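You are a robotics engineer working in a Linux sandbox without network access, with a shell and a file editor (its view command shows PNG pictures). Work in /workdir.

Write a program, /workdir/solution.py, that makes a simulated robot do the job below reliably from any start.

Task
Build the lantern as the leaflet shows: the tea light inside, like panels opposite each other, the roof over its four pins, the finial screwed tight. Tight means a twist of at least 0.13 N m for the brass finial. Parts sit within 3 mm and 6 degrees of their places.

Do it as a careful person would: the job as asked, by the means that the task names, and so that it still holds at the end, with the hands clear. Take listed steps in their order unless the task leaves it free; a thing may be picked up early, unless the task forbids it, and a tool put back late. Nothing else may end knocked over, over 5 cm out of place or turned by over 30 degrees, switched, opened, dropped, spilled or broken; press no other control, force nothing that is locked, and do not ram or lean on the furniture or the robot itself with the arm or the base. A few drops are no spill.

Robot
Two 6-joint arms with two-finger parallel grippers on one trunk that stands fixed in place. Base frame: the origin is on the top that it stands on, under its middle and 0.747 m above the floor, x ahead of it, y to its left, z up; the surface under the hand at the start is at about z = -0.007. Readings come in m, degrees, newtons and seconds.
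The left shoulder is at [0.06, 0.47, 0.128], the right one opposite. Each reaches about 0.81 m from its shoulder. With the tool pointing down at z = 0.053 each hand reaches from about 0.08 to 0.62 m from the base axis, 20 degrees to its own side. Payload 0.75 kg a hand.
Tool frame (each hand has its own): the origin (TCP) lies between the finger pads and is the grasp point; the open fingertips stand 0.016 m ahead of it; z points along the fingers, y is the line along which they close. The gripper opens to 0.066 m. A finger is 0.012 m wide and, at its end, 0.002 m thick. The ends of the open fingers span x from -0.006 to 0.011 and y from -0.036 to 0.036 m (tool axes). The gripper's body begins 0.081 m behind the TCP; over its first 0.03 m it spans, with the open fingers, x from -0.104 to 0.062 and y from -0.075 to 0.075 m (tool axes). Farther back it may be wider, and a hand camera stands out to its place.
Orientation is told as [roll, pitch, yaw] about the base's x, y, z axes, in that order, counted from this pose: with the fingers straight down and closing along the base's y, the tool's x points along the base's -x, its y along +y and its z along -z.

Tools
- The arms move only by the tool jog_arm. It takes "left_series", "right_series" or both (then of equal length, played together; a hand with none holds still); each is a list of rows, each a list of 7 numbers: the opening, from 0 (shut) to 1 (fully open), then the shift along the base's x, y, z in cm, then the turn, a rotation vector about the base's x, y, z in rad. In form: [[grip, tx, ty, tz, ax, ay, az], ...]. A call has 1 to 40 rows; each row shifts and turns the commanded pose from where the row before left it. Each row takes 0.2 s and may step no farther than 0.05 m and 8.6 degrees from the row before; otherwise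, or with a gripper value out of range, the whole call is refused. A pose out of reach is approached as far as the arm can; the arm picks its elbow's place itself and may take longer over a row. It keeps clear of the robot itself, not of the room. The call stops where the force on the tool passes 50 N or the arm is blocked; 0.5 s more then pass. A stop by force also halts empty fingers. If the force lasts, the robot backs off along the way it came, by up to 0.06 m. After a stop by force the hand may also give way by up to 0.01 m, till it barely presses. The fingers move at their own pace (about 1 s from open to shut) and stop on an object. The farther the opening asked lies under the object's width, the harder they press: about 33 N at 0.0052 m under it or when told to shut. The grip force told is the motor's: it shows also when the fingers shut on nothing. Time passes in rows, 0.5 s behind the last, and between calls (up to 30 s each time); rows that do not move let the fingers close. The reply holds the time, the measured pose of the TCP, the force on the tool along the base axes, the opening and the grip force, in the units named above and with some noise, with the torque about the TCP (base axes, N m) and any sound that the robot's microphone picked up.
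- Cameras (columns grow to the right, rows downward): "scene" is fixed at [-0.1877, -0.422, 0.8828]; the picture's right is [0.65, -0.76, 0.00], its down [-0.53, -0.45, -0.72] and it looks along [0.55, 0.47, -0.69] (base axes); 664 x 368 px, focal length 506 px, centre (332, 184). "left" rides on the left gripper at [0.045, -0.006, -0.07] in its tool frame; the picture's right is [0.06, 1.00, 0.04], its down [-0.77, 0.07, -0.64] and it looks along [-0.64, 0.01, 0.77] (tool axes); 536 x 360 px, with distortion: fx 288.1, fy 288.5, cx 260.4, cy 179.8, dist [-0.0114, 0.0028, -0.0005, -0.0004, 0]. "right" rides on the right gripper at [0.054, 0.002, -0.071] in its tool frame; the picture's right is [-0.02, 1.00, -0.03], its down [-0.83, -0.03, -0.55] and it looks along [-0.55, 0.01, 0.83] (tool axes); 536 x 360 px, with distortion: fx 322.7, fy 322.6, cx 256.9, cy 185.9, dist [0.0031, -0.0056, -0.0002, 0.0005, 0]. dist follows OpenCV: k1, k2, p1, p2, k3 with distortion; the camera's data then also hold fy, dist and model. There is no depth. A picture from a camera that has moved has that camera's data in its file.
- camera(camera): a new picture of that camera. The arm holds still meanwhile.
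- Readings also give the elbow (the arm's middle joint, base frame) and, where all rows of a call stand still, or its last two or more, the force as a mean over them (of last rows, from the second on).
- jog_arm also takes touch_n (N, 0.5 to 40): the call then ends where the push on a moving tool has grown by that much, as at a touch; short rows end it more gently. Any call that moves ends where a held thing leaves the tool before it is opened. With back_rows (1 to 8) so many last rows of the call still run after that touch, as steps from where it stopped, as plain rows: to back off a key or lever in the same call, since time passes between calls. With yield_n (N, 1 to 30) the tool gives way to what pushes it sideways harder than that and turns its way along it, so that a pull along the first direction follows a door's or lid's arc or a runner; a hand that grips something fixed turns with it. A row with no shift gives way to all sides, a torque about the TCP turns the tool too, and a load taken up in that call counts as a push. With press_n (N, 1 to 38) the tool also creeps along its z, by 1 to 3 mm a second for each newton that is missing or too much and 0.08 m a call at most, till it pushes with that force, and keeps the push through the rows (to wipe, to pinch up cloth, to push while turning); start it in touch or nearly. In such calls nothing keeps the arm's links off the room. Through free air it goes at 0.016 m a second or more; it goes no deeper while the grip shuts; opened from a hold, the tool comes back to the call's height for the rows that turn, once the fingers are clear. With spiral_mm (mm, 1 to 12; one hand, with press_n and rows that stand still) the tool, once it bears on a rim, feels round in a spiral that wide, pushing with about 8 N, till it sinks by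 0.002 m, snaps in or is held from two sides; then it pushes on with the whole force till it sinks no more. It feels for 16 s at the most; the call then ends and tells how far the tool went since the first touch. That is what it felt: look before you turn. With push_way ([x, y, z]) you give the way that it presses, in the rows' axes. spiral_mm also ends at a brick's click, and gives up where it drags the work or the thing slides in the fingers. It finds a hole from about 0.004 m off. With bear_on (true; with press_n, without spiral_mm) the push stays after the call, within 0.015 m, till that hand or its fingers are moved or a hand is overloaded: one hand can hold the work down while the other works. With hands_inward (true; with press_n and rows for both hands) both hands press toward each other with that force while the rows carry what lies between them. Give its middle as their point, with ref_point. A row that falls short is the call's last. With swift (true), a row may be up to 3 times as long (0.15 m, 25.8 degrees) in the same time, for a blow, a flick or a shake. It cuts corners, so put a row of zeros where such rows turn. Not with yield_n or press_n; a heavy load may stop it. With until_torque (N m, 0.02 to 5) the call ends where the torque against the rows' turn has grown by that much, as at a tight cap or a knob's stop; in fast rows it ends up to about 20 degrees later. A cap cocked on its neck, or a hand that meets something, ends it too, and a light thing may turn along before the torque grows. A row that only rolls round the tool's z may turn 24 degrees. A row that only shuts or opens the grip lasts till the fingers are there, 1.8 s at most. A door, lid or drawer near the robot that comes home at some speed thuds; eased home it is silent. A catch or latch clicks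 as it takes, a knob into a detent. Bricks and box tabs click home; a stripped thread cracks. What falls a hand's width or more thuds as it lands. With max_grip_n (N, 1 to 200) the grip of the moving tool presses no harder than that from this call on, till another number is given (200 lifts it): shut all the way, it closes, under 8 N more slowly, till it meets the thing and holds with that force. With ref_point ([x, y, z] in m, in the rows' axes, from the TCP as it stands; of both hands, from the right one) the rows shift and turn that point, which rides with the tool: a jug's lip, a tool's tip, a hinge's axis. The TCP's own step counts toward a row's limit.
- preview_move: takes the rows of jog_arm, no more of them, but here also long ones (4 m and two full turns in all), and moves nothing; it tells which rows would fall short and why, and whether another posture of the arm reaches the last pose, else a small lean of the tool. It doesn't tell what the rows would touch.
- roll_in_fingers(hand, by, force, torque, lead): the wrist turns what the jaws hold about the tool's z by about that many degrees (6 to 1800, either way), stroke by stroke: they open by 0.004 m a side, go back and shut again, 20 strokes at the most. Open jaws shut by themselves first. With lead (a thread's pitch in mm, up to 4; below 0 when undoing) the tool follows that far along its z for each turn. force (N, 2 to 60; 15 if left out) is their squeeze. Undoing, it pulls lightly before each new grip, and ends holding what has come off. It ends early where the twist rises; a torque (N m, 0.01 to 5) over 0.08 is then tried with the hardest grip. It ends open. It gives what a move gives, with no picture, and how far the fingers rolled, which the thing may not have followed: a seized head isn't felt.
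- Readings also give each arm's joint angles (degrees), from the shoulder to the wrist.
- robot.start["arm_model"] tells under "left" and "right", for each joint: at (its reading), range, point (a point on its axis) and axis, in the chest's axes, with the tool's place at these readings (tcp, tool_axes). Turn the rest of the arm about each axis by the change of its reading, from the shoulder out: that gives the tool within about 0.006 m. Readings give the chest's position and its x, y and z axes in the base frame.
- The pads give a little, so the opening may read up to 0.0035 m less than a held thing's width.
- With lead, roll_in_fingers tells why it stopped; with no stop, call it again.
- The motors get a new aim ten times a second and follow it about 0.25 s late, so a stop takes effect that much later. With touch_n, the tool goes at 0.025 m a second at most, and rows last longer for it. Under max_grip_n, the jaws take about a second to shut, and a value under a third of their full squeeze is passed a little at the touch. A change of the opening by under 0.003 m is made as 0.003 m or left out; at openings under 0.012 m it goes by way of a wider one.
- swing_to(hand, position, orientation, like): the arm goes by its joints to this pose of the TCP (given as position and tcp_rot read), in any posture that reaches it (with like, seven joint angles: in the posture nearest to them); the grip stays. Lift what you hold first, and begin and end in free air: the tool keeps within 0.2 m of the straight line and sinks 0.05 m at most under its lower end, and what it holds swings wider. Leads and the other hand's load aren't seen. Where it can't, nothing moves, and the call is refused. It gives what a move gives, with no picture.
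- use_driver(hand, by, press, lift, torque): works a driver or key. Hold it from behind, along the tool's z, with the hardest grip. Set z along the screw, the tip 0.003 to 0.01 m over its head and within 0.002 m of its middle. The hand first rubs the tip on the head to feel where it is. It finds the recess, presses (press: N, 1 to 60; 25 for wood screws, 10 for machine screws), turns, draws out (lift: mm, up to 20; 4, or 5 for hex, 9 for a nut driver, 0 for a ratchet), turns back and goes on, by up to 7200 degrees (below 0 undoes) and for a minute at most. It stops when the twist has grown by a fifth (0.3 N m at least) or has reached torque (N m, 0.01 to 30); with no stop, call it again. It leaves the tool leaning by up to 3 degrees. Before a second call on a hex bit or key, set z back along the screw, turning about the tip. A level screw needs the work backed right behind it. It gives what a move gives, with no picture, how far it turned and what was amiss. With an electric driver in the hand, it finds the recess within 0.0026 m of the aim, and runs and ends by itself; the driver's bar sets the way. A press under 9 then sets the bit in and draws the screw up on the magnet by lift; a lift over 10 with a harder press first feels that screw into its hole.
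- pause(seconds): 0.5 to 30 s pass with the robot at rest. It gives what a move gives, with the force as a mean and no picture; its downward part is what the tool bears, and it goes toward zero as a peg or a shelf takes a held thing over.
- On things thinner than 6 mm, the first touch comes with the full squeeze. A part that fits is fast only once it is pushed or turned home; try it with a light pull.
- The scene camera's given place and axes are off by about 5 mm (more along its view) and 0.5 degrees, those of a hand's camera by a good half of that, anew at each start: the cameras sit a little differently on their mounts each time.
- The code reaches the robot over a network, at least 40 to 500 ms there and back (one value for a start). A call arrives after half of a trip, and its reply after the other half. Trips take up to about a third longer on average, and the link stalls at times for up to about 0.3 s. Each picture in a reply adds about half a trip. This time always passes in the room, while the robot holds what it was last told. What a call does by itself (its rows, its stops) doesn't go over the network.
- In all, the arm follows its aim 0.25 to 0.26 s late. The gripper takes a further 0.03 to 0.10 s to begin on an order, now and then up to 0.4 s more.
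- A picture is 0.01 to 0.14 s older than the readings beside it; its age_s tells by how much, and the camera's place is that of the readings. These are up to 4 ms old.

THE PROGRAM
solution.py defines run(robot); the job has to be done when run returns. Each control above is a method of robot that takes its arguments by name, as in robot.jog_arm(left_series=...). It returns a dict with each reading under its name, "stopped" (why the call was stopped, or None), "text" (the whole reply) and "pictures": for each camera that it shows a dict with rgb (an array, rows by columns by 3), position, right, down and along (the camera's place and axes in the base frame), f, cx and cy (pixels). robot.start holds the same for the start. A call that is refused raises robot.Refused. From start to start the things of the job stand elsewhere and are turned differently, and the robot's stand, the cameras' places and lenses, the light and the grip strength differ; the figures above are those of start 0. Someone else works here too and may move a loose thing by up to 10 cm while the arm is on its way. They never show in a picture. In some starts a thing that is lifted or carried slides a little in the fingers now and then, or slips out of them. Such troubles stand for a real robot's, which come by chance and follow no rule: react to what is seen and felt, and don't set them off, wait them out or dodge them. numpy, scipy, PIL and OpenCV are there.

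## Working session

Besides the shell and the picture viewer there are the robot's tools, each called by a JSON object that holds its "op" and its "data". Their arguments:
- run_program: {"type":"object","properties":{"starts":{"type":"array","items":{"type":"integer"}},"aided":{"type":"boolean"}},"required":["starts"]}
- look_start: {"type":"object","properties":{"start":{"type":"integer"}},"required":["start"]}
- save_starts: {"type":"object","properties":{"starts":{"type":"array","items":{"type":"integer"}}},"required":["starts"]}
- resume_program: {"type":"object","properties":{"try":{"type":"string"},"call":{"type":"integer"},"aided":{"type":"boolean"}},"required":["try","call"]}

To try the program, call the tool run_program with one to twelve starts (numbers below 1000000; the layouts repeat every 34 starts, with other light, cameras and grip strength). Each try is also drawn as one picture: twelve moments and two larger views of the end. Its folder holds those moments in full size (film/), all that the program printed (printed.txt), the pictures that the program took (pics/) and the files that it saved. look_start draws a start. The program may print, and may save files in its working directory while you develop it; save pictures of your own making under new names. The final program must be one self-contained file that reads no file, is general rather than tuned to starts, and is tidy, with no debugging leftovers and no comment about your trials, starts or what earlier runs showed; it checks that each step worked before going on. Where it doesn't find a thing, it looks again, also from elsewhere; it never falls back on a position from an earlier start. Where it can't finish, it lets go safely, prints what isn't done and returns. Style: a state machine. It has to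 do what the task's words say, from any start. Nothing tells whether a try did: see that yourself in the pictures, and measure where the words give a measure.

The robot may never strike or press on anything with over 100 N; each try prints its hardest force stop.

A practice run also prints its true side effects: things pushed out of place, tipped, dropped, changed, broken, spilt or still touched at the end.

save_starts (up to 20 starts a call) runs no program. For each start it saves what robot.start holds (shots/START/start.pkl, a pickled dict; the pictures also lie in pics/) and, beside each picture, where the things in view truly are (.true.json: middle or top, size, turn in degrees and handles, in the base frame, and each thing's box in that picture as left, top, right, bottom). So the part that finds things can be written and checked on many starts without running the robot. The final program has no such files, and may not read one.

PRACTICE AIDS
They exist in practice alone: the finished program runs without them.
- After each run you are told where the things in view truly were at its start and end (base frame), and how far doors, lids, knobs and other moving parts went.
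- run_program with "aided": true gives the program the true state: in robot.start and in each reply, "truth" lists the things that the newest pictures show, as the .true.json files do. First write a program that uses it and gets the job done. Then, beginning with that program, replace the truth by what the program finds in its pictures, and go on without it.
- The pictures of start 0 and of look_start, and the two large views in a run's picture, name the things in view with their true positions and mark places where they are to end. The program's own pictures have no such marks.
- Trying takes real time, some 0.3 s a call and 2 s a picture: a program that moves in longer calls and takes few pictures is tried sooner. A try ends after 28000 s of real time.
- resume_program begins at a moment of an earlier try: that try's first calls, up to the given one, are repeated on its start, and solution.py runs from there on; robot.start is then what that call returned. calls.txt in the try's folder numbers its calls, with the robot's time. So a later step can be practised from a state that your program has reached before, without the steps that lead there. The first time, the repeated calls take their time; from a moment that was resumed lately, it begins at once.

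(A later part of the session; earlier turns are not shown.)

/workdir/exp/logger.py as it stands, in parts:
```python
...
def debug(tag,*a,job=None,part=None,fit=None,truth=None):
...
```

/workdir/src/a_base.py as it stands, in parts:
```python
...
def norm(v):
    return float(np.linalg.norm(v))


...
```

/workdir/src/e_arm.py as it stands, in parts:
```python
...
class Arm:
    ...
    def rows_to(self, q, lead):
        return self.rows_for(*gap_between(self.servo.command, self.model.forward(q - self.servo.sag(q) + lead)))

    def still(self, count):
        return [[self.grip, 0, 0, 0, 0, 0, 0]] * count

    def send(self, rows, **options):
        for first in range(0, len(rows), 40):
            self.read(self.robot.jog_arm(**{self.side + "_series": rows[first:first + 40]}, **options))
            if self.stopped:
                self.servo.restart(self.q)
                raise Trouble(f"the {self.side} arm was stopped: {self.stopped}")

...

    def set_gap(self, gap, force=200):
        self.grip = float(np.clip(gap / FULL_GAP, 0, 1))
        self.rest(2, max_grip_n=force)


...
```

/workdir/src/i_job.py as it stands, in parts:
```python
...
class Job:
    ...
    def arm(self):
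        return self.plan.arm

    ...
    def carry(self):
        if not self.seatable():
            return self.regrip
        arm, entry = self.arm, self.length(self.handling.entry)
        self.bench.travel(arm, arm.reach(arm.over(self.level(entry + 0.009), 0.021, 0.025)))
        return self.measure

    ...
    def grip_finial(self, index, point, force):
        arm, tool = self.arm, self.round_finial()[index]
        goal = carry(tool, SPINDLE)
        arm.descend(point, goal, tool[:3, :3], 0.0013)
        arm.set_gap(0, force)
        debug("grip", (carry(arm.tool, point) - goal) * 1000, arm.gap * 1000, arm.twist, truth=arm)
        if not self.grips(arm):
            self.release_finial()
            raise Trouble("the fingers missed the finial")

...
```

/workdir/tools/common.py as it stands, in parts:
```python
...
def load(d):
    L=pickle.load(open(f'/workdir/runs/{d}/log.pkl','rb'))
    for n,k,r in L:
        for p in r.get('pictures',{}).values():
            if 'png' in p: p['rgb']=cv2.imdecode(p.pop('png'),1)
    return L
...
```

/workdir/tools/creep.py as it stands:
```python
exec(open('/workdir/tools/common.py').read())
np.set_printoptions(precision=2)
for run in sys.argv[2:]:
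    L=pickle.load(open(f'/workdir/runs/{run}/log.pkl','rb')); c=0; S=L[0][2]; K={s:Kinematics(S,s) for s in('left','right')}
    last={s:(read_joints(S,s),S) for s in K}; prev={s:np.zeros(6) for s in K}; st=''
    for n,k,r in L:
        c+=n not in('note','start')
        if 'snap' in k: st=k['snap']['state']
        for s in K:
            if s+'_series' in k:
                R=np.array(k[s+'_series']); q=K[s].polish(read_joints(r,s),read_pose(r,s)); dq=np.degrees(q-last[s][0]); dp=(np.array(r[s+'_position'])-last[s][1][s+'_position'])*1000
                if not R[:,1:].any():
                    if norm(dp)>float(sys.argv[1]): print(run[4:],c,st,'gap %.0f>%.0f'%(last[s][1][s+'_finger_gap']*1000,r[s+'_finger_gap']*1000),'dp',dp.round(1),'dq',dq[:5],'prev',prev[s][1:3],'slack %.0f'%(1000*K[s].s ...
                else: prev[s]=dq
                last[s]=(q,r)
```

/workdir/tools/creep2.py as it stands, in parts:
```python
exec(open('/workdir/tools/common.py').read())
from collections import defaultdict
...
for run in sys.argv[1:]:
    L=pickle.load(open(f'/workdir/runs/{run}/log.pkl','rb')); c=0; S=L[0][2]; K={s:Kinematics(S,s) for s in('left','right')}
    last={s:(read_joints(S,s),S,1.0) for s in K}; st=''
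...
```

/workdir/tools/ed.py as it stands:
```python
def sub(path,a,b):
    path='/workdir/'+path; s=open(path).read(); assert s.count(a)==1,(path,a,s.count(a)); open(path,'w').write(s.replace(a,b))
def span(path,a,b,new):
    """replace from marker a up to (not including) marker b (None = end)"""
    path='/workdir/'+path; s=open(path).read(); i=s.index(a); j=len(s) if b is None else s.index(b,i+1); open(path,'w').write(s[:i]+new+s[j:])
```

{"op": "run_program", "data": {"starts": [14,15,16,17,18,20,21,23,24,26,27,46], "aided": true}}

```text
start 14: the program ran to its end; ended at 1226 s after 622 calls; force stops 0; side effects: none; picture: runs/033_start14/film.png
truly, at the start (base frame, m): battery tea light middle [0.308, -0.041, 0.026], turned 110.0 degrees; fir panel middle [0.259, 0.375, 0.056], turned 87.0 degrees; fir panel middle [0.406, 0.244, 0.056], turned 96.0 degrees; star panel middle [0.294, 0.238, 0.056], turned -86.0 degrees; star panel middle [0.393, 0.382, 0.056], turned -79.0 degrees; lantern roof middle [0.435, -0.223, 0.029], turned 8.0 degrees; brass finial middle [0.244, 0.014, 0.021], turned 144.0 degrees; beeswax candle middle [0.478, -0.445, 0.05], turned -97.0 degrees; brass candle cup middle [0.369, -0.458, 0.023], turned -85.0 degrees; brass candle cup middle [0.397, -0.513, 0.023], turned -132.0 degrees; beeswax candle middle [0.474, -0.393, 0.05], turned -96.0 degrees; beeswax candle middle [0.486, -0.546, 0.05], turned -66.0 degrees; beeswax candle middle [0.52, -0.52, 0.05], turned -103.0 degrees; brass candle cup middle [0.351, -0.557, 0.023], turned -79.0 degrees; advent ring middle [0.417, -0.723, 0.021], turned -85.0 degrees; advent board middle [0.421, -0.724, 0.012], turned -86.0 degrees
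truly, at the end (base frame, m): fir panel middle [0.312, 0.068, 0.072], turned 93.0 degrees; star panel middle [0.362, 0.024, 0.072], turned 3.0 degrees; star panel middle [0.357, 0.117, 0.072], turned 3.0 degrees; lantern roof middle [0.359, 0.071, 0.142], turned -177.0 degrees; brass finial middle [0.359, 0.071, 0.172], turned 98.0 degrees; brass candle cup middle [0.3, -0.464, 0.023], turned -85.0 degrees; brass candle cup middle [0.369, -0.458, 0.023], turned -85.0 degrees; brass candle cup middle [0.397, -0.513, 0.023], turned -132.0 degrees; brass candle cup middle [0.351, -0.557, 0.023], turned -79.0 degrees; beeswax candle middle [0.474, -0.393, 0.05], turned -96.0 degrees; beeswax candle middle [0.478, -0.445, 0.05], turned -97.0 degrees; beeswax candle middle [0.486, -0.546, 0.05], turned -66.0 degrees; beeswax candle middle [0.52, -0.52, 0.05], turned -103.0 degrees; advent ring middle [0.417, -0.723, 0.021], turned -85.0 degrees; lantern frame middle [0.359, 0.071, 0.069], turned -87.0 degrees; advent board middle [0.421, -0.724, 0.012], turned -86.0 degrees
The lantern is built.

start 15: the program ran to its end; ended at 1514 s after 814 calls; force stops 0; side effects: none; picture: runs/033_start15/film.png
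truly, at the start (base frame, m): battery tea light middle [0.334, -0.317, 0.022], turned -2.0 degrees; fir panel middle [0.415, 0.286, 0.053], turned 94.0 degrees; fir panel middle [0.399, 0.146, 0.053], turned 101.0 degrees; star panel middle [0.265, 0.274, 0.053], turned 90.0 degrees; star panel middle [0.296, 0.144, 0.053], turned 94.0 degrees; lantern roof middle [0.507, -0.311, 0.025], turned -108.0 degrees; brass finial middle [0.242, -0.109, 0.017], turned -87.0 degrees; lantern frame middle [0.361, -0.025, 0.066], turned -86.0 degrees; lantern board middle [0.361, -0.025, 0.006], turned -86.0 degrees; lantern leaflet middle [0.63, 0.09, 0.128], turned -85.0 degrees; beeswax candle middle [0.396, -0.494, 0.047], turned -102.0 degrees; beeswax candle middle [0.418, -0.538, 0.047], turned -76.0 degrees; brass candle cup middle [0.306, -0.546, 0.021], turned -55.0 degrees; beeswax candle middle [0.503, -0.573, 0.047], turned -94.0 degrees; brass candle cup middle [0.391, -0.59, 0.021], turned -93.0 degrees
truly, at the end (base frame, m): fir panel middle [0.314, -0.027, 0.069], turned 93.0 degrees; fir panel middle [0.409, -0.021, 0.069], turned 93.0 degrees; star panel middle [0.365, -0.072, 0.069], turned 3.0 degrees; lantern roof middle [0.361, -0.024, 0.14], turned 3.0 degrees; brass finial middle [0.361, -0.024, 0.17], turned 26.0 degrees; beeswax candle middle [0.396, -0.494, 0.047], turned -102.0 degrees; brass candle cup middle [0.306, -0.546, 0.021], turned -55.0 degrees; beeswax candle middle [0.418, -0.538, 0.047], turned -76.0 degrees; brass candle cup middle [0.391, -0.59, 0.021], turned -93.0 degrees; brass candle cup middle [0.324, -0.634, 0.021], turned -49.0 degrees; beeswax candle middle [0.503, -0.573, 0.047], turned -94.0 degrees; beeswax candle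 middle [0.466, -0.652, 0.047], turned -88.0 degrees; brass candle cup middle [0.271, -0.706, 0.021], turned -61.0 degrees
inspect: the finial is not where it was
The lantern is built.

start 16: the program ran to its end; ended at 1370 s after 749 calls; force stops 0; side effects: none; picture: runs/033_start16/film.png
truly, at the start (base frame, m): battery tea light middle [0.322, -0.305, 0.023], turned 68.0 degrees; fir panel middle [0.338, 0.268, 0.052], turned -96.0 degrees; fir panel middle [0.432, 0.142, 0.052], turned 83.0 degrees; star panel middle [0.471, 0.26, 0.052], turned -95.0 degrees; star panel middle [0.324, 0.144, 0.052], turned 84.0 degrees; lantern roof middle [0.449, -0.331, 0.026], turned -45.0 degrees; brass finial middle [0.264, -0.17, 0.019], turned 153.0 degrees; lantern frame middle [0.357, -0.023, 0.065], turned -96.0 degrees; lantern board middle [0.357, -0.023, 0.008], turned -96.0 degrees; lantern leaflet middle [0.638, 0.059, 0.13], turned -98.0 degrees; beeswax candle middle [0.423, -0.488, 0.05], turned -129.0 degrees; brass candle cup middle [0.339, -0.502, 0.023], turned -69.0 degrees; beeswax candle middle [0.391, -0.544, 0.05], turned -107.0 degrees; brass candle cup middle [0.2, -0.501, 0.023], turned -81.0 degrees; brass candle cup middle [0.26, -0.595, 0.023], turned -131.0 degrees; beeswax candle middle [0.343, -0.627, 0.05], turned -115.0 degrees
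truly, at the end (base frame, m): battery tea light middle [0.358, -0.024, 0.038], turned 129.0 degrees; fir panel middle [0.314, -0.018, 0.067], turned -97.0 degrees; star panel middle [0.363, 0.021, 0.067], turned -7.0 degrees; star panel middle [0.353, -0.067, 0.067], turned -7.0 degrees; lantern roof middle [0.357, -0.023, 0.134], turned -7.0 degrees; brass finial middle [0.357, -0.023, 0.162], turned 125.0 degrees; brass candle cup middle [0.2, -0.501, 0.023], turned -81.0 degrees; brass candle cup middle [0.339, -0.502, 0.023], turned -69.0 degrees; beeswax candle middle [0.423, -0.488, 0.05], turned -129.0 degrees; beeswax candle middle [0.391, -0.544, 0.05], turned -107.0 degrees; brass candle cup middle [0.26, -0.595, 0.023], turned -131.0 degrees; beeswax candle middle [0.343, -0.627, 0.05], turned -115.0 degrees; beeswax candle middle [0.419, -0.644, 0.05], turned -129.0 degrees; brass candle cup middle [0.192, -0.658, 0.023], turned -117.0 degrees
The lantern is built.

start 17: the program ran to its end; ended at 1413 s after 648 calls; force stops 0; side effects: none; picture: runs/033_start17/film.png
truly, at the start (base frame, m): battery tea light middle [0.268, -0.166, 0.018], turned -145.0 degrees; fir panel middle [0.446, 0.317, 0.049], turned 100.0 degrees; fir panel middle [0.292, 0.205, 0.049], turned -91.0 degrees; star panel middle [0.294, 0.34, 0.049], turned 89.0 degrees; star panel middle [0.399, 0.211, 0.049], turned -85.0 degrees; lantern roof middle [0.354, -0.266, 0.021], turned 160.0 degrees; brass finial middle [0.258, -0.082, 0.013], turned -152.0 degrees; lantern frame middle [0.343, 0.029, 0.062], turned -91.0 degrees; lantern board middle [0.343, 0.029, 0.001], turned -91.0 degrees; lantern leaflet middle [0.608, 0.023, 0.123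], turned -91.0 degrees; beeswax candle middle [0.379, -0.437, 0.044], turned -111.0 degrees; brass candle cup middle [0.289, -0.441, 0.014], turned -98.0 degrees; beeswax candle middle [0.381, -0.497, 0.044], turned -87.0 degrees
truly, at the end (base frame, m): fir panel middle [0.295, 0.03, 0.065], turned 88.0 degrees; star panel middle [0.344, 0.076, 0.065], turned -2.0 degrees; star panel middle [0.341, -0.02, 0.065], turned -2.0 degrees; lantern roof middle [0.343, 0.028, 0.137], turned -2.0 degrees; brass finial middle [0.343, 0.028, 0.167], turned 129.0 degrees; beeswax candle middle [0.379, -0.437, 0.044], turned -111.0 degrees; brass candle cup middle [0.289, -0.441, 0.014], turned -98.0 degrees; beeswax candle middle [0.381, -0.497, 0.044], turned -87.0 degrees; brass candle cup middle [0.215, -0.499, 0.014], turned -79.0 degrees; beeswax candle middle [0.389, -0.543, 0.044], turned -99.0 degrees; brass candle cup middle [0.207, -0.586, 0.014], turned -125.0 degrees; beeswax candle middle [0.415, -0.593, 0.044], turned -80.0 degrees; brass candle cup middle [0.269, -0.631, 0.014], turned -125.0 degrees; advent ring middle [0.327, -0.768, 0.013], turned -91.0 degrees; advent board middle [0.328, -0.772, 0.003], turned -91.0 degrees
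The lantern is built.

start 18: the program ran to its end; ended at 1510 s after 771 calls; force stops 0; side effects: none; picture: runs/033_start18/film.png
truly, at the start (base frame, m): battery tea light middle [0.26, -0.163, 0.023], turned -107.0 degrees; fir panel middle [0.246, 0.167, 0.053], turned -84.0 degrees; fir panel middle [0.347, 0.304, 0.053], turned 97.0 degrees; star panel middle [0.374, 0.18, 0.053], turned -84.0 degrees; lantern roof middle [0.342, -0.312, 0.026], turned -105.0 degrees; brass finial middle [0.216, -0.191, 0.018], turned -42.0 degrees; lantern frame middle [0.318, 0.0, 0.067], turned -84.0 degrees; lantern board middle [0.318, 0.0, 0.006], turned -84.0 degrees; lantern leaflet middle [0.584, 0.056, 0.128], turned -86.0 degrees; beeswax candle middle [0.449, -0.447, 0.049], turned -95.0 degrees; brass candle cup middle [0.311, -0.484, 0.021], turned -128.0 degrees; beeswax candle middle [0.41, -0.507, 0.049], turned -15.0 degrees; brass candle cup middle [0.243, -0.497, 0.021], turned -70.0 degrees
truly, at the end (base frame, m): fir panel middle [0.278, 0.002, 0.069], turned 95.0 degrees; star panel middle [0.32, 0.055, 0.069], turned 5.0 degrees; lantern roof middle [0.325, 0.007, 0.14], turned -175.0 degrees; brass finial middle [0.325, 0.007, 0.171], turned -159.0 degrees; brass candle cup middle [0.311, -0.484, 0.021], turned -128.0 degrees; brass candle cup middle [0.243, -0.497, 0.021], turned -70.0 degrees; beeswax candle middle [0.41, -0.507, 0.049], turned -15.0 degrees; beeswax candle middle [0.449, -0.447, 0.049], turned -95.0 degrees; brass candle cup middle [0.357, -0.591, 0.021], turned -79.0 degrees; beeswax candle middle [0.46, -0.554, 0.049], turned -71.0 degrees; brass candle cup middle [0.26, -0.627, 0.021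], turned -79.0 degrees; beeswax candle middle [0.465, -0.607, 0.049], turned -72.0 degrees
pick: the tea light is not where it was
screw: the fingers missed the finial
The lantern is built.

start 20: the program ran to its end; ended at 1530 s after 731 calls; force stops 0; side effects: none; picture: runs/033_start20/film.png
truly, at the start (base frame, m): battery tea light middle [0.329, -0.177, 0.027], turned -30.0 degrees; fir panel middle [0.445, 0.328, 0.057], turned 91.0 degrees; fir panel middle [0.447, 0.196, 0.057], turned 91.0 degrees; star panel middle [0.336, 0.33, 0.057], turned 91.0 degrees; star panel middle [0.32, 0.193, 0.057], turned 91.0 degrees; lantern roof middle [0.47, -0.297, 0.03], turned -10.0 degrees; brass finial middle [0.287, 0.049, 0.022], turned -67.0 degrees; lantern frame middle [0.377, 0.022, 0.071], turned -89.0 degrees; lantern board middle [0.377, 0.022, 0.01], turned -89.0 degrees; lantern leaflet middle [0.64, 0.009, 0.133], turned -89.0 degrees; beeswax candle middle [0.473, -0.449, 0.051], turned -100.0 degrees
truly, at the end (base frame, m): battery tea light middle [0.378, 0.022, 0.043], turned -20.0 degrees; fir panel middle [0.331, 0.021, 0.073], turned 91.0 degrees; fir panel middle [0.425, 0.022, 0.073], turned 91.0 degrees; star panel middle [0.377, 0.069, 0.073], turned 1.0 degrees; star panel middle [0.378, -0.025, 0.073], turned 1.0 degrees; lantern roof middle [0.378, 0.022, 0.144], turned 90.0 degrees; brass finial middle [0.378, 0.022, 0.174], turned 124.0 degrees; brass candle cup middle [0.295, -0.511, 0.023], turned -87.0 degrees; brass candle cup middle [0.364, -0.507, 0.023], turned -87.0 degrees; beeswax candle middle [0.473, -0.449, 0.051], turned -100.0 degrees; beeswax candle middle [0.474, -0.5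, 0.051], turned -99.0 degrees; brass candle cup middle [0.337, -0.643, 0.023], turned -63.0 degrees; brass candle cup middle [0.411, -0.607, 0.023], turned -132.0 degrees; beeswax candle middle [0.521, -0.524, 0.051], turned -81.0 degrees; beeswax candle middle [0.477, -0.602, 0.051], turned -68.0 degrees
The lantern is built.

start 21: the program ran to its end; ended at 1518 s after 851 calls; force stops 0; side effects: none; picture: runs/033_start21/film.png
truly, at the start (base frame, m): battery tea light middle [0.3, -0.131, 0.023], turned -104.0 degrees; fir panel middle [0.452, 0.291, 0.053], turned 87.0 degrees; fir panel middle [0.425, 0.177, 0.053], turned 93.0 degrees; star panel middle [0.327, 0.297, 0.053], turned 87.0 degrees; star panel middle [0.321, 0.167, 0.053], turned 87.0 degrees; lantern roof middle [0.286, -0.274, 0.026], turned 80.0 degrees; brass finial middle [0.265, -0.045, 0.018], turned -40.0 degrees; lantern frame middle [0.366, -0.004, 0.066], turned -93.0 degrees; lantern board middle [0.366, -0.004, 0.006], turned -93.0 degrees; lantern leaflet middle [0.636, -0.008, 0.129], turned -95.0 degrees; beeswax candle middle [0.371, -0.482, 0.051], turned -126.0 degrees; brass candle cup middle [0.239, -0.477, 0.022], turned -120.0 degrees
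truly, at the end (base frame, m): battery tea light middle [0.367, -0.003, 0.038], turned -51.0 degrees; fir panel middle [0.32, -0.001, 0.068], turned -93.0 degrees; fir panel middle [0.413, -0.006, 0.068], turned 87.0 degrees; star panel middle [0.369, 0.043, 0.068], turned -3.0 degrees; star panel middle [0.364, -0.05, 0.068], turned -3.0 degrees; lantern roof middle [0.367, -0.003, 0.138], turned -93.0 degrees; brass finial middle [0.367, -0.003, 0.167], turned 155.0 degrees; beeswax candle middle [0.371, -0.482, 0.051], turned -126.0 degrees; brass candle cup middle [0.239, -0.477, 0.022], turned -120.0 degrees; brass candle cup middle [0.312, -0.531, 0.022], turned -85.0 degrees; beeswax candle middle [0.399, -0.526, 0.051], turned -52.0 degrees; beeswax candle middle [0.375, -0.571, 0.051], turned -106.0 degrees; brass candle cup middle [0.242, -0.58, 0.022], turned -61.0 degrees; beeswax candle middle [0.392, -0.626, 0.051], turned -93.0 degrees; brass candle cup middle [0.326, -0.637, 0.022], turned -118.0 degrees
back_off: the finial finds no way in
The lantern is built.

start 23: the program ran to its end; ended at 1373 s after 770 calls; force stops 0; side effects: none; picture: runs/033_start23/film.png
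truly, at the start (base frame, m): battery tea light middle [0.286, -0.143, 0.017], turned -132.0 degrees; fir panel middle [0.487, 0.273, 0.046], turned 82.0 degrees; fir panel middle [0.443, 0.152, 0.046], turned 82.0 degrees; star panel middle [0.349, 0.285, 0.046], turned 83.0 degrees; star panel middle [0.348, 0.151, 0.046], turned 81.0 degrees; lantern roof middle [0.396, -0.325, 0.02], turned 99.0 degrees; brass finial middle [0.232, -0.138, 0.012], turned -83.0 degrees; lantern frame middle [0.366, -0.011, 0.059], turned -97.0 degrees; lantern board middle [0.366, -0.011, 0.001], turned -97.0 degrees; lantern leaflet middle [0.64, -0.029, 0.124], turned -95.0 degrees; beeswax candle middle [0.396, -0.471, 0.045], turned -98.0 degrees; beeswax candle middle [0.335, -0.51, 0.045], turned -74.0 degrees
truly, at the end (base frame, m): battery tea light middle [0.367, -0.01, 0.032], turned -78.0 degrees; fir panel middle [0.322, -0.005, 0.061], turned 83.0 degrees; star panel middle [0.361, -0.055, 0.061], turned -8.0 degrees; lantern roof middle [0.367, -0.011, 0.129], turned 83.0 degrees; brass finial middle [0.367, -0.011, 0.158], turned -108.0 degrees; beeswax candle middle [0.335, -0.51, 0.045], turned -74.0 degrees; beeswax candle middle [0.396, -0.471, 0.045], turned -98.0 degrees; beeswax candle middle [0.316, -0.567, 0.045], turned -99.0 degrees; brass candle cup middle [0.265, -0.542, 0.017], turned -88.0 degrees; brass candle cup middle [0.187, -0.552, 0.017], turned -120.0 degrees; beeswax candle middle [0.335, -0.627, 0.045], turned -109.0 degrees; brass candle cup middle [0.247, -0.643, 0.017], turned -121.0 degrees; brass candle cup middle [0.165, -0.621, 0.017], turned -95.0 degrees
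sink: the star sticks
The lantern is built.

start 24: the program ran to its end; ended at 1293 s after 662 calls; force stops 0; side effects: none; picture: runs/033_start24/film.png
truly, at the start (base frame, m): battery tea light middle [0.296, -0.082, 0.026], turned 105.0 degrees; fir panel middle [0.377, 0.369, 0.056], turned 96.0 degrees; fir panel middle [0.368, 0.227, 0.056], turned 88.0 degrees; star panel middle [0.228, 0.353, 0.056], turned 83.0 degrees; star panel middle [0.266, 0.225, 0.056], turned 96.0 degrees; lantern roof middle [0.396, -0.22, 0.029], turned 104.0 degrees; brass finial middle [0.235, 0.038, 0.021], turned 81.0 degrees; lantern frame middle [0.338, 0.062, 0.069], turned -84.0 degrees; lantern board middle [0.338, 0.062, 0.009], turned -84.0 degrees; lantern leaflet middle [0.611, 0.065, 0.132], turned -84.0 degrees
truly, at the end (base frame, m): battery tea light middle [0.338, 0.062, 0.041], turned 86.0 degrees; fir panel middle [0.291, 0.058, 0.071], turned 96.0 degrees; fir panel middle [0.383, 0.067, 0.071], turned 96.0 degrees; star panel middle [0.332, 0.108, 0.071], turned -174.0 degrees; star panel middle [0.341, 0.016, 0.071], turned 6.0 degrees; lantern roof middle [0.337, 0.063, 0.141], turned -85.0 degrees; brass finial middle [0.337, 0.063, 0.171], turned -52.0 degrees; brass candle cup middle [0.276, -0.438, 0.025], turned -105.0 degrees; beeswax candle middle [0.345, -0.433, 0.017], turned -50.0 degrees; brass candle cup middle [0.336, -0.483, 0.025], turned -77.0 degrees; beeswax candle middle [0.382, -0.493, 0.017], turned -50.0 degrees; brass candle cup middle [0.375, -0.542, 0.025], turned -83.0 degrees; brass candle cup middle [0.298, -0.603, 0.024], turned -86.0 degrees; beeswax candle middle [0.421, -0.536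, 0.017], turned -40.0 degrees; beeswax candle middle [0.42, -0.572, 0.017], turned -63.0 degrees; lantern frame middle [0.337, 0.062, 0.069], turned -84.0 degrees
inspect: the finial is not where it was
The lantern is built.

start 26: the program ran to its end; ended at 1487 s after 883 calls; force stops 0; side effects: none; picture: runs/033_start26/film.png
truly, at the start (base frame, m): battery tea light middle [0.359, -0.294, 0.02], turned -161.0 degrees; fir panel middle [0.393, 0.334, 0.051], turned 99.0 degrees; fir panel middle [0.415, 0.19, 0.051], turned 93.0 degrees; star panel middle [0.268, 0.298, 0.051], turned 105.0 degrees; star panel middle [0.303, 0.179, 0.051], turned 97.0 degrees; lantern roof middle [0.509, -0.298, 0.023], turned -67.0 degrees; brass finial middle [0.331, -0.149, 0.015], turned -108.0 degrees; lantern frame middle [0.377, 0.012, 0.065], turned -83.0 degrees; lantern board middle [0.377, 0.012, 0.003], turned -83.0 degrees; lantern leaflet middle [0.644, 0.071, 0.126], turned -83.0 degrees; beeswax candle middle [0.485, -0.429, 0.047], turned -108.0 degrees; brass candle cup middle [0.331, -0.476, 0.018], turned -36.0 degrees; beeswax candle middle [0.544, -0.437, 0.047], turned -101.0 degrees
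truly, at the end (base frame, m): fir panel middle [0.33, 0.006, 0.067], turned 96.0 degrees; star panel middle [0.383, -0.037, 0.067], turned 6.0 degrees; lantern roof middle [0.378, 0.011, 0.139], turned 95.0 degrees; brass finial middle [0.378, 0.011, 0.17], turned -83.0 degrees; brass candle cup middle [0.331, -0.476, 0.018], turned -36.0 degrees; beeswax candle middle [0.485, -0.429, 0.047], turned -108.0 degrees; brass candle cup middle [0.434, -0.524, 0.018], turned -101.0 degrees; brass candle cup middle [0.333, -0.641, 0.018], turned -43.0 degrees; beeswax candle middle [0.544, -0.437, 0.047], turned -101.0 degrees; beeswax candle middle [0.55, -0.499, 0.047], turned -51.0 degrees; brass candle cup middle [0.471, -0.623, 0.018], turned -94.0 degrees; beeswax candle middle [0.532, -0.593, 0.047], turned -95.0 degrees
back_off: the star finds no way in
The lantern is built.

start 27: the program ran to its end; ended at 1431 s after 677 calls; force stops 0; side effects: none; picture: runs/033_start27/film.png
truly, at the start (base frame, m): battery tea light middle [0.331, -0.223, 0.018], turned 150.0 degrees; fir panel middle [0.284, 0.346, 0.047], turned -85.0 degrees; fir panel middle [0.394, 0.224, 0.047], turned 94.0 degrees; star panel middle [0.294, 0.222, 0.047], turned -85.0 degrees; star panel middle [0.391, 0.338, 0.047], turned 98.0 degrees; lantern roof middle [0.45, -0.179, 0.021], turned 160.0 degrees; brass finial middle [0.267, -0.014, 0.014], turned 79.0 degrees; lantern frame middle [0.359, 0.064, 0.06], turned -85.0 degrees; lantern board middle [0.359, 0.064, 0.002], turned -85.0 degrees; lantern leaflet middle [0.619, 0.14, 0.125], turned -85.0 degrees
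truly, at the end (base frame, m): fir panel middle [0.314, 0.061, 0.062], turned -86.0 degrees; star panel middle [0.362, 0.02, 0.062], turned 4.0 degrees; star panel middle [0.356, 0.108, 0.062], turned -176.0 degrees; lantern roof middle [0.359, 0.064, 0.129], turned -86.0 degrees; brass finial middle [0.359, 0.064, 0.157], turned -92.0 degrees; brass candle cup middle [0.294, -0.473, 0.018], turned -83.0 degrees; brass candle cup middle [0.362, -0.465, 0.018], turned -82.0 degrees; beeswax candle middle [0.44, -0.398, 0.045], turned -78.0 degrees; beeswax candle middle [0.448, -0.45, 0.045], turned -70.0 degrees; brass candle cup middle [0.304, -0.558, 0.018], turned -83.0 degrees; brass candle cup middle [0.375, -0.55, 0.018], turned -83.0 degrees; beeswax candle middle [0.457, -0.502, 0.045], turned -69.0 degrees; beeswax candle middle [0.465, -0.553, 0.045], turned -78.0 degrees; advent ring middle [0.421, -0.736, 0.017], turned -83.0 degrees; lantern frame middle [0.359, 0.064, 0.06], turned -86.0 degrees; advent board middle [0.413, -0.74, 0.005], turned -81.0 degrees
The lantern is built.

start 46: the program ran to its end; ended at 1281 s after 628 calls; force stops 0; side effects: none; picture: runs/033_start46/film.png
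truly, at the start (base frame, m): battery tea light middle [0.344, -0.231, 0.019], turned -171.0 degrees; fir panel middle [0.393, 0.363, 0.049], turned 87.0 degrees; fir panel middle [0.427, 0.249, 0.049], turned 95.0 degrees; star panel middle [0.291, 0.366, 0.049], turned 95.0 degrees; star panel middle [0.32, 0.233, 0.049], turned 91.0 degrees; lantern roof middle [0.473, -0.217, 0.022], turned -85.0 degrees; brass finial middle [0.232, -0.082, 0.005], turned -110.0 degrees; lantern frame middle [0.371, 0.076, 0.062], turned -85.0 degrees; lantern board middle [0.371, 0.076, 0.003], turned -85.0 degrees; beeswax candle middle [0.453, -0.364, 0.045], turned -76.0 degrees; lantern leaflet middle [0.629, 0.121, 0.125], turned -83.0 degrees; brass candle cup middle [0.321, -0.398, 0.017], turned -124.0 degrees; beeswax candle middle [0.535, -0.381, 0.045], turned -141.0 degrees; brass candle cup middle [0.452, -0.418, 0.017], turned -130.0 degrees
truly, at the end (base frame, m): fir panel middle [0.326, 0.07, 0.064], turned 95.0 degrees; star panel middle [0.368, 0.12, 0.064], turned -175.0 degrees; star panel middle [0.375, 0.028, 0.064], turned -175.0 degrees; lantern roof middle [0.372, 0.074, 0.133], turned 4.0 degrees; brass finial middle [0.372, 0.074, 0.162], turned 56.0 degrees; brass candle cup middle [0.321, -0.398, 0.017], turned -124.0 degrees; brass candle cup middle [0.316, -0.545, 0.017], turned -55.0 degrees; beeswax candle middle [0.453, -0.364, 0.045], turned -76.0 degrees; brass candle cup middle [0.452, -0.418, 0.017], turned -130.0 degrees; brass candle cup middle [0.441, -0.548, 0.017], turned -78.0 degrees; beeswax candle middle [0.535, -0.381, 0.045], turned -141.0 degrees; beeswax candle middle [0.52, -0.533, 0.045], turned -80.0 degrees; beeswax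 candle middle [0.547, -0.536, 0.045], turned -135.0 degrees; lantern frame middle [0.372, 0.074, 0.062], turned -85.0 degrees; advent ring middle [0.462, -0.716, 0.015], turned -85.0 degrees; lantern board middle [0.372, 0.074, 0.003], turned -85.0 degrees
The lantern is built.
```

```bash
cd /workdir
cat > tools/judge.py <<'EOF'
"""judge.py RUNIDX: parts' last true offsets from their seats (aided runs)"""
import sys,glob,pickle,numpy as np
np.set_printoptions(precision=1,suppress=True,linewidth=200)
for d in sorted(glob.glob(f'/workdir/runs/{sys.argv[1]}*'),key=lambda d:int(d.split('start')[-1])):
    L=pickle.load(open(d+'/log.pkl','rb')); F=None; S={}; sc=1; first=None
    for n,k,r in L:
        if 'snap' in k: sc=k['snap']['scale']
        T=r.get('truth',[])
        for t in T:
            if t['name']=='lantern frame': F=t; first=first or t
        if F is None or not any(t is F for t in T): continue
        a=np.radians(F['yaw']+90); R=np.array([[np.cos(a),np.sin(a),0],[-np.sin(a),np.cos(a),0],[0,0,1]])
        for t in T:
            v=R@(np.array(t['centre'])-F['centre'])*1000
            if t['name'].split()[-1] in('light','panel','roof','finial') and np.hypot(*v[:2])<60:
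                s=np.round(v[:2]/47/sc); S[t['name'].split()[0][:4] if 'panel' in t['name'] else t['name'].split()[-1],*s]=(np.hypot(*(v[:2]-s*47.07*sc)),v[2],t['tilt'])
    Z={'light':-28.3,'fir':2.6,'star':2.6,'roof':72.6,'finial':102.6}
    print(d.split('/')[-1],'frame moved %.0f tilt %d |'%(1000*np.linalg.norm(np.subtract(F['centre'],first['centre'])),F['tilt']),' '.join('%s %.0f/%.0f/%d'%(k[0][:3],v[0],v[1]-Z[k[0]]*sc,v[2]) for k,v in S.items() if v[0]<20))
EOF
python3 tools/judge.py 033; python3 tools/brief.py 033
```

```text
033_start14 frame moved 0 tilt 0 | lig 1/1/0 fir 1/0/0 fir 1/0/0 sta 1/0/0 sta 1/0/0 roo 11/125/10 roo 0/1/0 fin 0/1/0
033_start15 frame moved 1 tilt 0 | lig 1/1/0 fir 1/0/0 fir 1/0/0 sta 2/0/0 sta 1/0/0 roo 0/1/0 fin 0/0/0
033_start16 frame moved 1 tilt 0 | lig 1/-0/0 fir 1/-0/0 fir 0/-0/0 sta 0/-0/0 sta 0/-0/0 roo 1/0/0 fin 1/-0/0
033_start17 frame moved 1 tilt 0 | lig 0/1/0 fir 10/222/1 fir 1/0/0 fir 0/0/0 sta 0/0/0 sta 1/0/0 roo 0/1/0 fin 0/0/0
033_start18 frame moved 10 tilt 0 | lig 1/-0/0 fir 18/218/0 fir 1/-1/0 fir 1/-1/0 sta 1/-1/0 sta 1/-1/0 roo 0/-0/0 fin 0/0/0
033_start20 frame moved 1 tilt 0 | lig 0/0/0 fir 1/-1/0 fir 0/-1/0 sta 1/-1/0 sta 0/-1/0 roo 0/0/0 fin 0/0/0
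033_start21 frame moved 1 tilt 0 | lig 0/-0/0 fir 1/-1/0 fir 1/-1/0 sta 1/-1/0 sta 0/-1/0 roo 0/1/0 fin 0/0/0
033_start23 frame moved 0 tilt 0 | lig 1/0/0 fir 1/-1/0 fir 1/-1/0 sta 1/-1/0 sta 0/-1/0 roo 1/0/0 fin 1/0/0
033_start24 frame moved 1 tilt 0 | lig 1/-0/0 fir 0/-1/0 fir 1/-1/0 sta 1/-1/0 sta 0/-1/0 roo 18/144/6 roo 1/0/0 fin 1/1/0
033_start26 frame moved 1 tilt 0 | lig 0/-0/0 fir 1/-1/0 fir 0/-1/0 sta 0/-1/0 sta 0/-1/0 roo 17/147/5 roo 0/0/0 fin 0/1/0
033_start27 frame moved 0 tilt 0 | lig 1/-0/0 fir 1/-0/0 fir 1/-0/0 sta 0/-0/0 sta 0/-0/0 roo 0/0/0 fin 0/-0/0
033_start46 frame moved 2 tilt 0 | lig 0/-0/0 fir 0/-1/0 fir 0/-1/0 sta 1/-1/0 sta 0/-1/0 roo 0/0/0 fin 0/0/0
14(L14) c621 t1222 pecks  grips 8 -1..1 | slid:fir@157(-4,3,-11d) regrip:fir@164 slid:roof@392(1,10,-2d) slid:finial@435(-2,3,7d) S0
15(L15) c813 t1509 pecks  grips 23 -6..1 | !inspect@389:finial is not where it was S8
16(L16) c748 t1365 pecks tea1 sta1  grips 18 -4..1 | slid:roof@388(1,8,1d) S8
17(L17) c647 t1408 pecks fir1  grips 10 -3..2 | S0
18(L18) c770 t1504 pecks sta1  grips 18 -6..1 | !pick@104:tea light is not where it was S8 !screw@708:fingers missed finial S8
20(L20) c730 t1525 pecks  grips 18 -6..2 | slid:roof@363(-1,10,1d) put_down:finial@404 S12
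21(L21) c850 t1514 pecks fir3 sta1 fin6  grips 18 -5..0 | put_down:finial@439 !back_off@530:finial finds no way in S16
23(L23) c769 t1368 pecks fir2 sta2  grips 18 -6..1 | stuck:star@293:85 !sink@293:star sticks slid:star@300(-1,-2,-7d) slid:star@301(-2,-3,-12d) S12
24(L24) c661 t1289 pecks  grips 9 -2..0 | put_down:finial@396 !inspect@401:finial is not where it was S0
26(L26) c882 t1482 pecks tea1 sta5 roo1 fin1  grips 24 -5..3 | !back_off@336:star finds no way in S16
27(L27) c676 t1427 pecks fir1  grips 9 -3..0 | put_down:tea light@108 put_down:finial@450 S0
46(L12) c627 t1276 pecks tea1  grips 9 -2..0 | put_down:tea light@109 S0
```

```bash
cd /workdir && sed -i 's/if v\[0\]<20))/if v[0]<20 and v[1]-Z[k[0]]*sc<100))/' tools/judge.py && for s in 15 18 20 23; do grep '^grip \|^turned' runs/033_start$s/debug.txt | awk '{if($1=="grip") printf "%s/%.0f>", $4, $5; else printf "%s ", $5}' | tr -d ']'; echo; done; python3 tools/creep.py 2.5 033_start15 033_start18 033_start20 | cut -c1-150
```

```text
0.9/26>0.6 -6.0/25>-6.3 -0.3/26>-0.5 -1.9/26>-2.3 0.5/26>0.2 -1.8/26>-2.1 -0.0/26>-0.3 0.1/26>-0.2 -1.1/26>-1.3 0.8/26>0.2 0.5/26>0.9 -0.4/26>-0.8 -2.8/25>-2.8 -0.7/26>0.7 0.5/26>0.4 -0.8/26>-1.4 0.5/26>0.4 0.7/26>0.6 -0.1/26>-0.4 0.4/26>-0.1 -1.0/26>-1.2 -0.3/26>-0.4 -1.1/26>
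-3.5/25>-3.8 0.8/26>0.5 -1.8/26>-1.9 -3.0/26>-3.1 0.6/26>-0.0 -5.4/26>-5.5 -6.4/26>-6.6 -1.3/26>-2.4 -3.2/26>-3.6 -2.2/26>-2.2 -1.1/26>-1.5 -1.5/26>-1.9 -2.7/26>-2.5 -4.0/26>-4.4 -2.0/26>-4.4 -6.0/41>-0.8/26>-1.2 -0.1/26>
-0.7/26>-1.0 -2.9/26>-3.4 -1.5/26>-1.8 1.6/26>3.0 -0.6/26>-1.1 0.6/26>0.3 1.0/26>1.0 -1.6/26>-2.8 -5.8/25>-6.0 -3.7/26>-4.2 -5.1/26>-5.7 -2.7/26>-3.3 -0.2/26>-0.8 0.7/26>0.1 -4.4/26>-4.5 -2.5/26>-3.0 -0.8/26>-1.2 -2.2/26>
0.2/25>-0.1 -2.9/24>-3.5 -1.8/24>-2.4 1.4/24>3.6 -4.3/24>-5.3 -0.9/24>-1.2 -5.8/24>-6.4 0.8/24>0.3 -2.4/24>-3.5 -2.3/25>-3.1 -2.9/24>-3.1 1.0/25>0.4 -3.9/24>-4.5 -4.0/24>-4.3 -0.2/25>-0.8 -4.6/24>-4.6 -1.6/25>-2.0 -1.7/24>
start15 263 lift gap 24>3 dp [ 0.5 -0.8 -2.7] dq [-0.02 -0.03  0.55 -0.02 -0.54] prev [0.39 0.64] slack 44
start15 345 sink gap 3>24 dp [ 0.5  0.2 -2.5] dq [ 0.01  0.13  0.33 -0.3  -0.41] prev [1.05 0.55] slack 81
start15 502 screw gap 56>25 dp [-0.9  0.4 -4.9] dq [ 0.12 -0.02  0.97 -0.05 -0.73] prev [0.02 0.49] slack 28
start15 505 screw gap 25>33 dp [ 0.   0.7 -3.5] dq [ 0.03  0.67 -0.53  0.02  0.41] prev [ 3.5  -5.98] slack 30
start15 629 screw gap 56>25 dp [-1.6  0.3 -2.4] dq [ 0.16 -0.01  0.48 -0.01 -0.18] prev [-0.01  0.61] slack 25
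start15 680 screw gap 26>34 dp [-0.7  1.4 -3.1] dq [ 0.02  0.64 -0.59  0.33  0.38] prev [ 1.47 -2.51] slack 28
start18 510 screw gap 56>25 dp [ 0.   0.8 -2.6] dq [ 0.08 -0.05  0.58 -0.11 -0.7 ] prev [0.02 0.98] slack 32
start18 569 screw gap 56>26 dp [ 0.3  0.6 -4.8] dq [ 0.05  0.03  0.86 -0.12 -0.86] prev [0.01 0.41] slack 29
start18 580 screw gap 56>26 dp [ 0.6  0.2 -5.7] dq [-0.09  0.3   0.57  0.12 -0.51] prev [0.01 0.52] slack 30
start18 603 screw gap 56>26 dp [ 1.3 -1.  -3.4] dq [-0.18  0.02  0.61  0.01 -0.4 ] prev [0.   0.63] slack 27
start18 654 screw gap 26>34 dp [ 0.1  0.6 -2.5] dq [ 0.08  0.21  0.11 -0.18 -0.2 ] prev [ 1.87 -3.27] slack 26
start18 661 screw gap 56>26 dp [-0.2 -0.1 -3.5] dq [-0.02 -0.01  0.7   0.08 -0.48] prev [0.08 1.04] slack 24
start18 669 screw gap 26>34 dp [ 0.7  1.8 -2.4] dq [ 0.02  0.6  -0.61 -0.02  0.07] prev [ 1.68 -2.9 ] slack 25
start18 679 screw gap 56>26 dp [ 0.1  0.1 -4.6] dq [-0.01  0.02  0.84  0.   -0.67] prev [0.   0.14] slack 25
start18 695 screw gap 56>26 dp [ 0.2 -0.9 -2.5] dq [-0.05  0.11  0.25 -0.04  0.01] prev [0.01 0.16] slack 23
start18 714 screw gap 56>41 dp [-0.4 -0.3 -5.8] dq [ 0.02  0.05  1.01 -0.   -0.63] prev [0.02 0.4 ] slack 23
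start18 717 screw gap 49>56 dp [ 0.3 -0.5  3.8] dq [-0.02 -0.04 -0.67 -0.1   0.58] prev [-0.04 -0.7 ] slack 21
start20 341 sink gap 3>24 dp [-1.5 -2.  -1.5] dq [ 0.27  0.31 -0.23 -0.02  0.1 ] prev [ 0.83 -1.09] slack 97
start20 490 screw gap 56>26 dp [ 0.7  1.1 -2.7] dq [-0.18  0.03  0.43  0.16 -0.18] prev [-0.02  0.72] slack 22
start20 558 screw gap 56>25 dp [ 0.2 -0.1 -5.2] dq [-0.05 -0.03  1.03  0.13 -0.85] prev [0.01 0.91] slack 24
start20 573 screw gap 56>26 dp [-0.5 -0.9 -3.8] dq [ 0.14 -0.01  0.77 -0.14 -0.69] prev [-0.01  0.57] slack 24
start20 591 screw gap 56>26 dp [ 0.2  0.  -4.5] dq [ 0.07 -0.01  0.9  -0.22 -0.7 ] prev [-0.05  0.61] slack 23
start20 607 screw gap 56>26 dp [ 0.7 -0.1 -2.9] dq [ 0.01 -0.02  0.62 -0.17 -0.57] prev [0.01 0.93] slack 23
start20 659 screw gap 56>26 dp [ 0.5  0.8 -5.3] dq [-0.16 -0.02  1.02  0.21 -0.69] prev [-0.    0.24] slack 23
start20 677 screw gap 56>26 dp [ 0.2  0.6 -3.6] dq [-0.05 -0.01  0.7  -0.   -0.43] prev [0.03 0.08] slack 24
```

```bash
cd /workdir && cat > /tmp/e.py <<'EOF'
import sys; sys.path.insert(0,'/workdir/tools')
from ed import *
P='src/h_plan.py'; J='src/i_job.py'; G='src/g_sight.py'; A='src/e_arm.py'
sub(A,'''    def set_gap(self''','''    def ease(self):
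        """Aim each joint at where it is, so that its friction holds it both ways while the fingers work."""
        self.send(self.rows_to(self.q, 0) + self.still(1))

    def set_gap(self''')
sub(J,'''        arm.set_gap(0, force)
''','''        arm.ease()
        debug("eased", (carry(arm.tool, point) - goal) * 1000)
        arm.set_gap(0, force)
''')
EOF
python3 /tmp/e.py; grep -m1 'state straddle' runs/033_start18/debug.txt; python3 tools/resume.py 033_start18 $(grep -m1 'state straddle' runs/033_start18/debug.txt | awk '{print $5}'); grep -v '^anchor' runs/033_start26/debug.txt | grep -B44 -A12 -m1 TROUBLE | grep -v '^state' | cut -c1-100
```

```text
state straddle finial call 499 t 1064
straddle
above [-0.4 0.1 103.8 -2.0 -0.9 11.3]
hold 0.84 237 [0.4 0.0 -0.4 -0.1 2.3 -0.6]
pecked 1.52 [2.7 0.3 99.2 -0.8 -21.6 25.1] [0.2 6.3 12.5]
squared [0.4 0.4 117.4 5.5 1.1 -3.7]
hold 0.88 239 [0.6 0.1 -0.2 0.4 2.3 -0.7]
above [-0.4 0.1 102.8 4.4 4.2 -2.3]
hold 0.86 237 [0.6 0.1 -0.5 0.3 2.3 -0.6]
pecked 1.18 [2.4 1.9 99.6 6.2 -12.7 9.6] [0.3 5.1 11.1]
squared [-0.9 -1.2 113.9 -5.2 4.5 -3.7]
hold 0.88 240 [0.5 0.1 -0.3 0.3 2.0 -0.7]
above [0.0 -0.3 104.2 6.3 -0.9 0.4]
hold 0.85 236 [-0.4 0.0 0.1 0.0 16.7 -0.7]
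pecked 0.64 [1.5 2.0 99.6 16.5 -17.8 11.6] [1.8 6.7 9.0]
squared [-1.0 -0.1 114.2 -0.5 0.7 0.8]
hold 0.88 240 [-0.7 0.1 -0.2 0.4 19.8 -0.6]
moved 1.68 0.74
hold 0.79 618 [-0.2 -0.1 0.2 0.2 0.3 3.0]
squared [-0.5 -0.2 114.6 -1.7 -2.4 0.2]
hold 0.77 219 [0.3 -0.1 0.1 -0.3 -3.8 -0.5]
above [-0.1 0.1 103.9 6.9 -5.1 6.2]
hold 0.74 225 [-1.5 -0.2 0.6 -0.1 19.1 -0.6]
moved 2.11 0.57
pecked 0.67 [1.0 1.4 99.6 15.9 -2.5 15.9] [0.8 9.0 8.6]
squared [-1.2 0.8 116.7 4.6 1.1 4.7]
hold 0.75 218 [-0.0 -0.2 -0.1 -0.2 1.5 -0.5]
above [-0.1 0.4 104.3 -3.2 1.6 6.2]
hold 0.77 240 [-1.1 0.0 0.1 0.2 12.5 -0.7]
pecked 0.96 [3.1 1.1 99.3 1.1 -19.4 16.3] [-0.6 6.7 13.2]
TROUBLE back_off the star finds no way in
hold 0.82 625 [-1.4 0.8 1.3 6.1 12.9 -7.8]
slid [-0.8 1.8 -2.4] [-0.2 -2.3 0.2] 6.07 18.00
squared [-1.4 -0.9 116.3 3.9 5.7 -5.0]
hold 0.80 220 [0.8 -0.1 -1.2 -0.4 1.1 -0.4]
above [-0.5 0.6 103.3 5.8 2.4 6.1]
hold 0.84 234 [0.9 -0.1 -1.3 -0.4 -1.3 -0.6]
pecked 4.08 [0.2 -0.8 97.5 5.2 1.3 6.2] [-0.4 2.1 4.7]
```

{"op": "resume_program", "data": {"try": "033_start18", "call": 499, "aided": true}}

```text
start 18: the program ran to its end; ended at 1503 s after 275 calls; force stops 0; side effects: none; picture: runs/034_start18/film.png
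truly, at the start (base frame, m): battery tea light middle [0.26, -0.163, 0.023], turned -107.0 degrees; fir panel middle [0.246, 0.167, 0.053], turned -84.0 degrees; fir panel middle [0.347, 0.304, 0.053], turned 97.0 degrees; star panel middle [0.374, 0.18, 0.053], turned -84.0 degrees; lantern roof middle [0.342, -0.312, 0.026], turned -105.0 degrees; brass finial middle [0.216, -0.191, 0.018], turned -42.0 degrees; lantern frame middle [0.318, 0.0, 0.067], turned -84.0 degrees; lantern board middle [0.318, 0.0, 0.006], turned -84.0 degrees; lantern leaflet middle [0.584, 0.056, 0.128], turned -86.0 degrees; beeswax candle middle [0.449, -0.447, 0.049], turned -95.0 degrees; brass candle cup middle [0.311, -0.484, 0.021], turned -128.0 degrees; beeswax candle middle [0.41, -0.507, 0.049], turned -15.0 degrees; brass candle cup middle [0.243, -0.497, 0.021], turned -70.0 degrees
truly, at the end (base frame, m): fir panel middle [0.278, 0.004, 0.069], turned 95.0 degrees; star panel middle [0.321, 0.057, 0.069], turned 5.0 degrees; lantern roof middle [0.326, 0.009, 0.14], turned -175.0 degrees; brass finial middle [0.326, 0.009, 0.171], turned -158.0 degrees; brass candle cup middle [0.311, -0.484, 0.021], turned -128.0 degrees; brass candle cup middle [0.243, -0.497, 0.021], turned -70.0 degrees; beeswax candle middle [0.41, -0.507, 0.049], turned -15.0 degrees; beeswax candle middle [0.449, -0.447, 0.049], turned -95.0 degrees; brass candle cup middle [0.357, -0.591, 0.021], turned -79.0 degrees; beeswax candle middle [0.46, -0.554, 0.049], turned -71.0 degrees; brass candle cup middle [0.26, -0.627, 0.021], turned -79.0 degrees; beeswax candle middle [0.465, -0.607, 0.049], turned -72.0 degrees
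The lantern is built.
```

```bash
cd /workdir && grep '^grip \|^turned\|^eased' runs/034_start18/debug.txt | awk '{if($1=="eased") printf "%s>",$4; else if($1=="grip") printf "%s/%.0f>", $4, $5; else printf "%s  ", $5}' | tr -d ']'; echo; python3 tools/judge.py 034; cat tools/free.py | head -30
```

```text
-0.4>1.1/26>0.8  -0.5>1.6/26>1.2  0.6>0.5/26>-0.1  5.1>5.4/26>5.1  0.3>4.3/26>4.4  2.5>2.4/26>2.4  0.7>0.6/26>-0.0  0.1>0.0/26>-0.2  2.3>0.3/26>0.7  0.8>0.7/26>0.3  -0.0>-0.1/26>-0.6  0.5>2.0/26>2.0  0.3>0.1/26>-0.6  3.6>0.1/26>-0.4  1.1>0.5/26>0.2  -0.5>-1.3/26>-1.8  -1.0>-1.0/26>
034_start18 frame moved 11 tilt 0 | lig 1/-0/0 fir 1/-1/0 fir 1/-1/0 sta 1/-1/0 sta 1/-1/0 roo 1/-0/0 fin 1/0/0
"""free.py run first last: believed vs freely fitted pose of the held part against its seat, per picture"""
exec(open('/workdir/tools/common.py').read())
import functools
opened=functools.cache(opened); np.set_printoptions(precision=1)
run=sys.argv[1]; ims=[]
for P in [p for p in opened(run)[2] if int(sys.argv[2])<=p.call<=int(sys.argv[3])]:
    J,B,_=restore(run,P.call); part=J.part
    if not J.arm.load: continue
    old=P.place; B.anchor([P])
    f=max((best_fit(part.shape,part.place@pose((0,y,0)),spread_of(0.003,3),[P],B.besides(part)) for y in (0,-.002,.002)),key=lambda f:f.support)
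    T=inverse(J.target())
    print(P.call,'belief',twist_of(T@part.place)*1000,'seen %.2f'%f.support,twist_of(T@f.place)*1000,'sd',np.sqrt(np.diag(f.spread))[:3]*1000,'cam',(T[:3,:3]@(carry(P.place@inverse(old),part.place[:3,3])-part.place[:3,3]))*1000)
```

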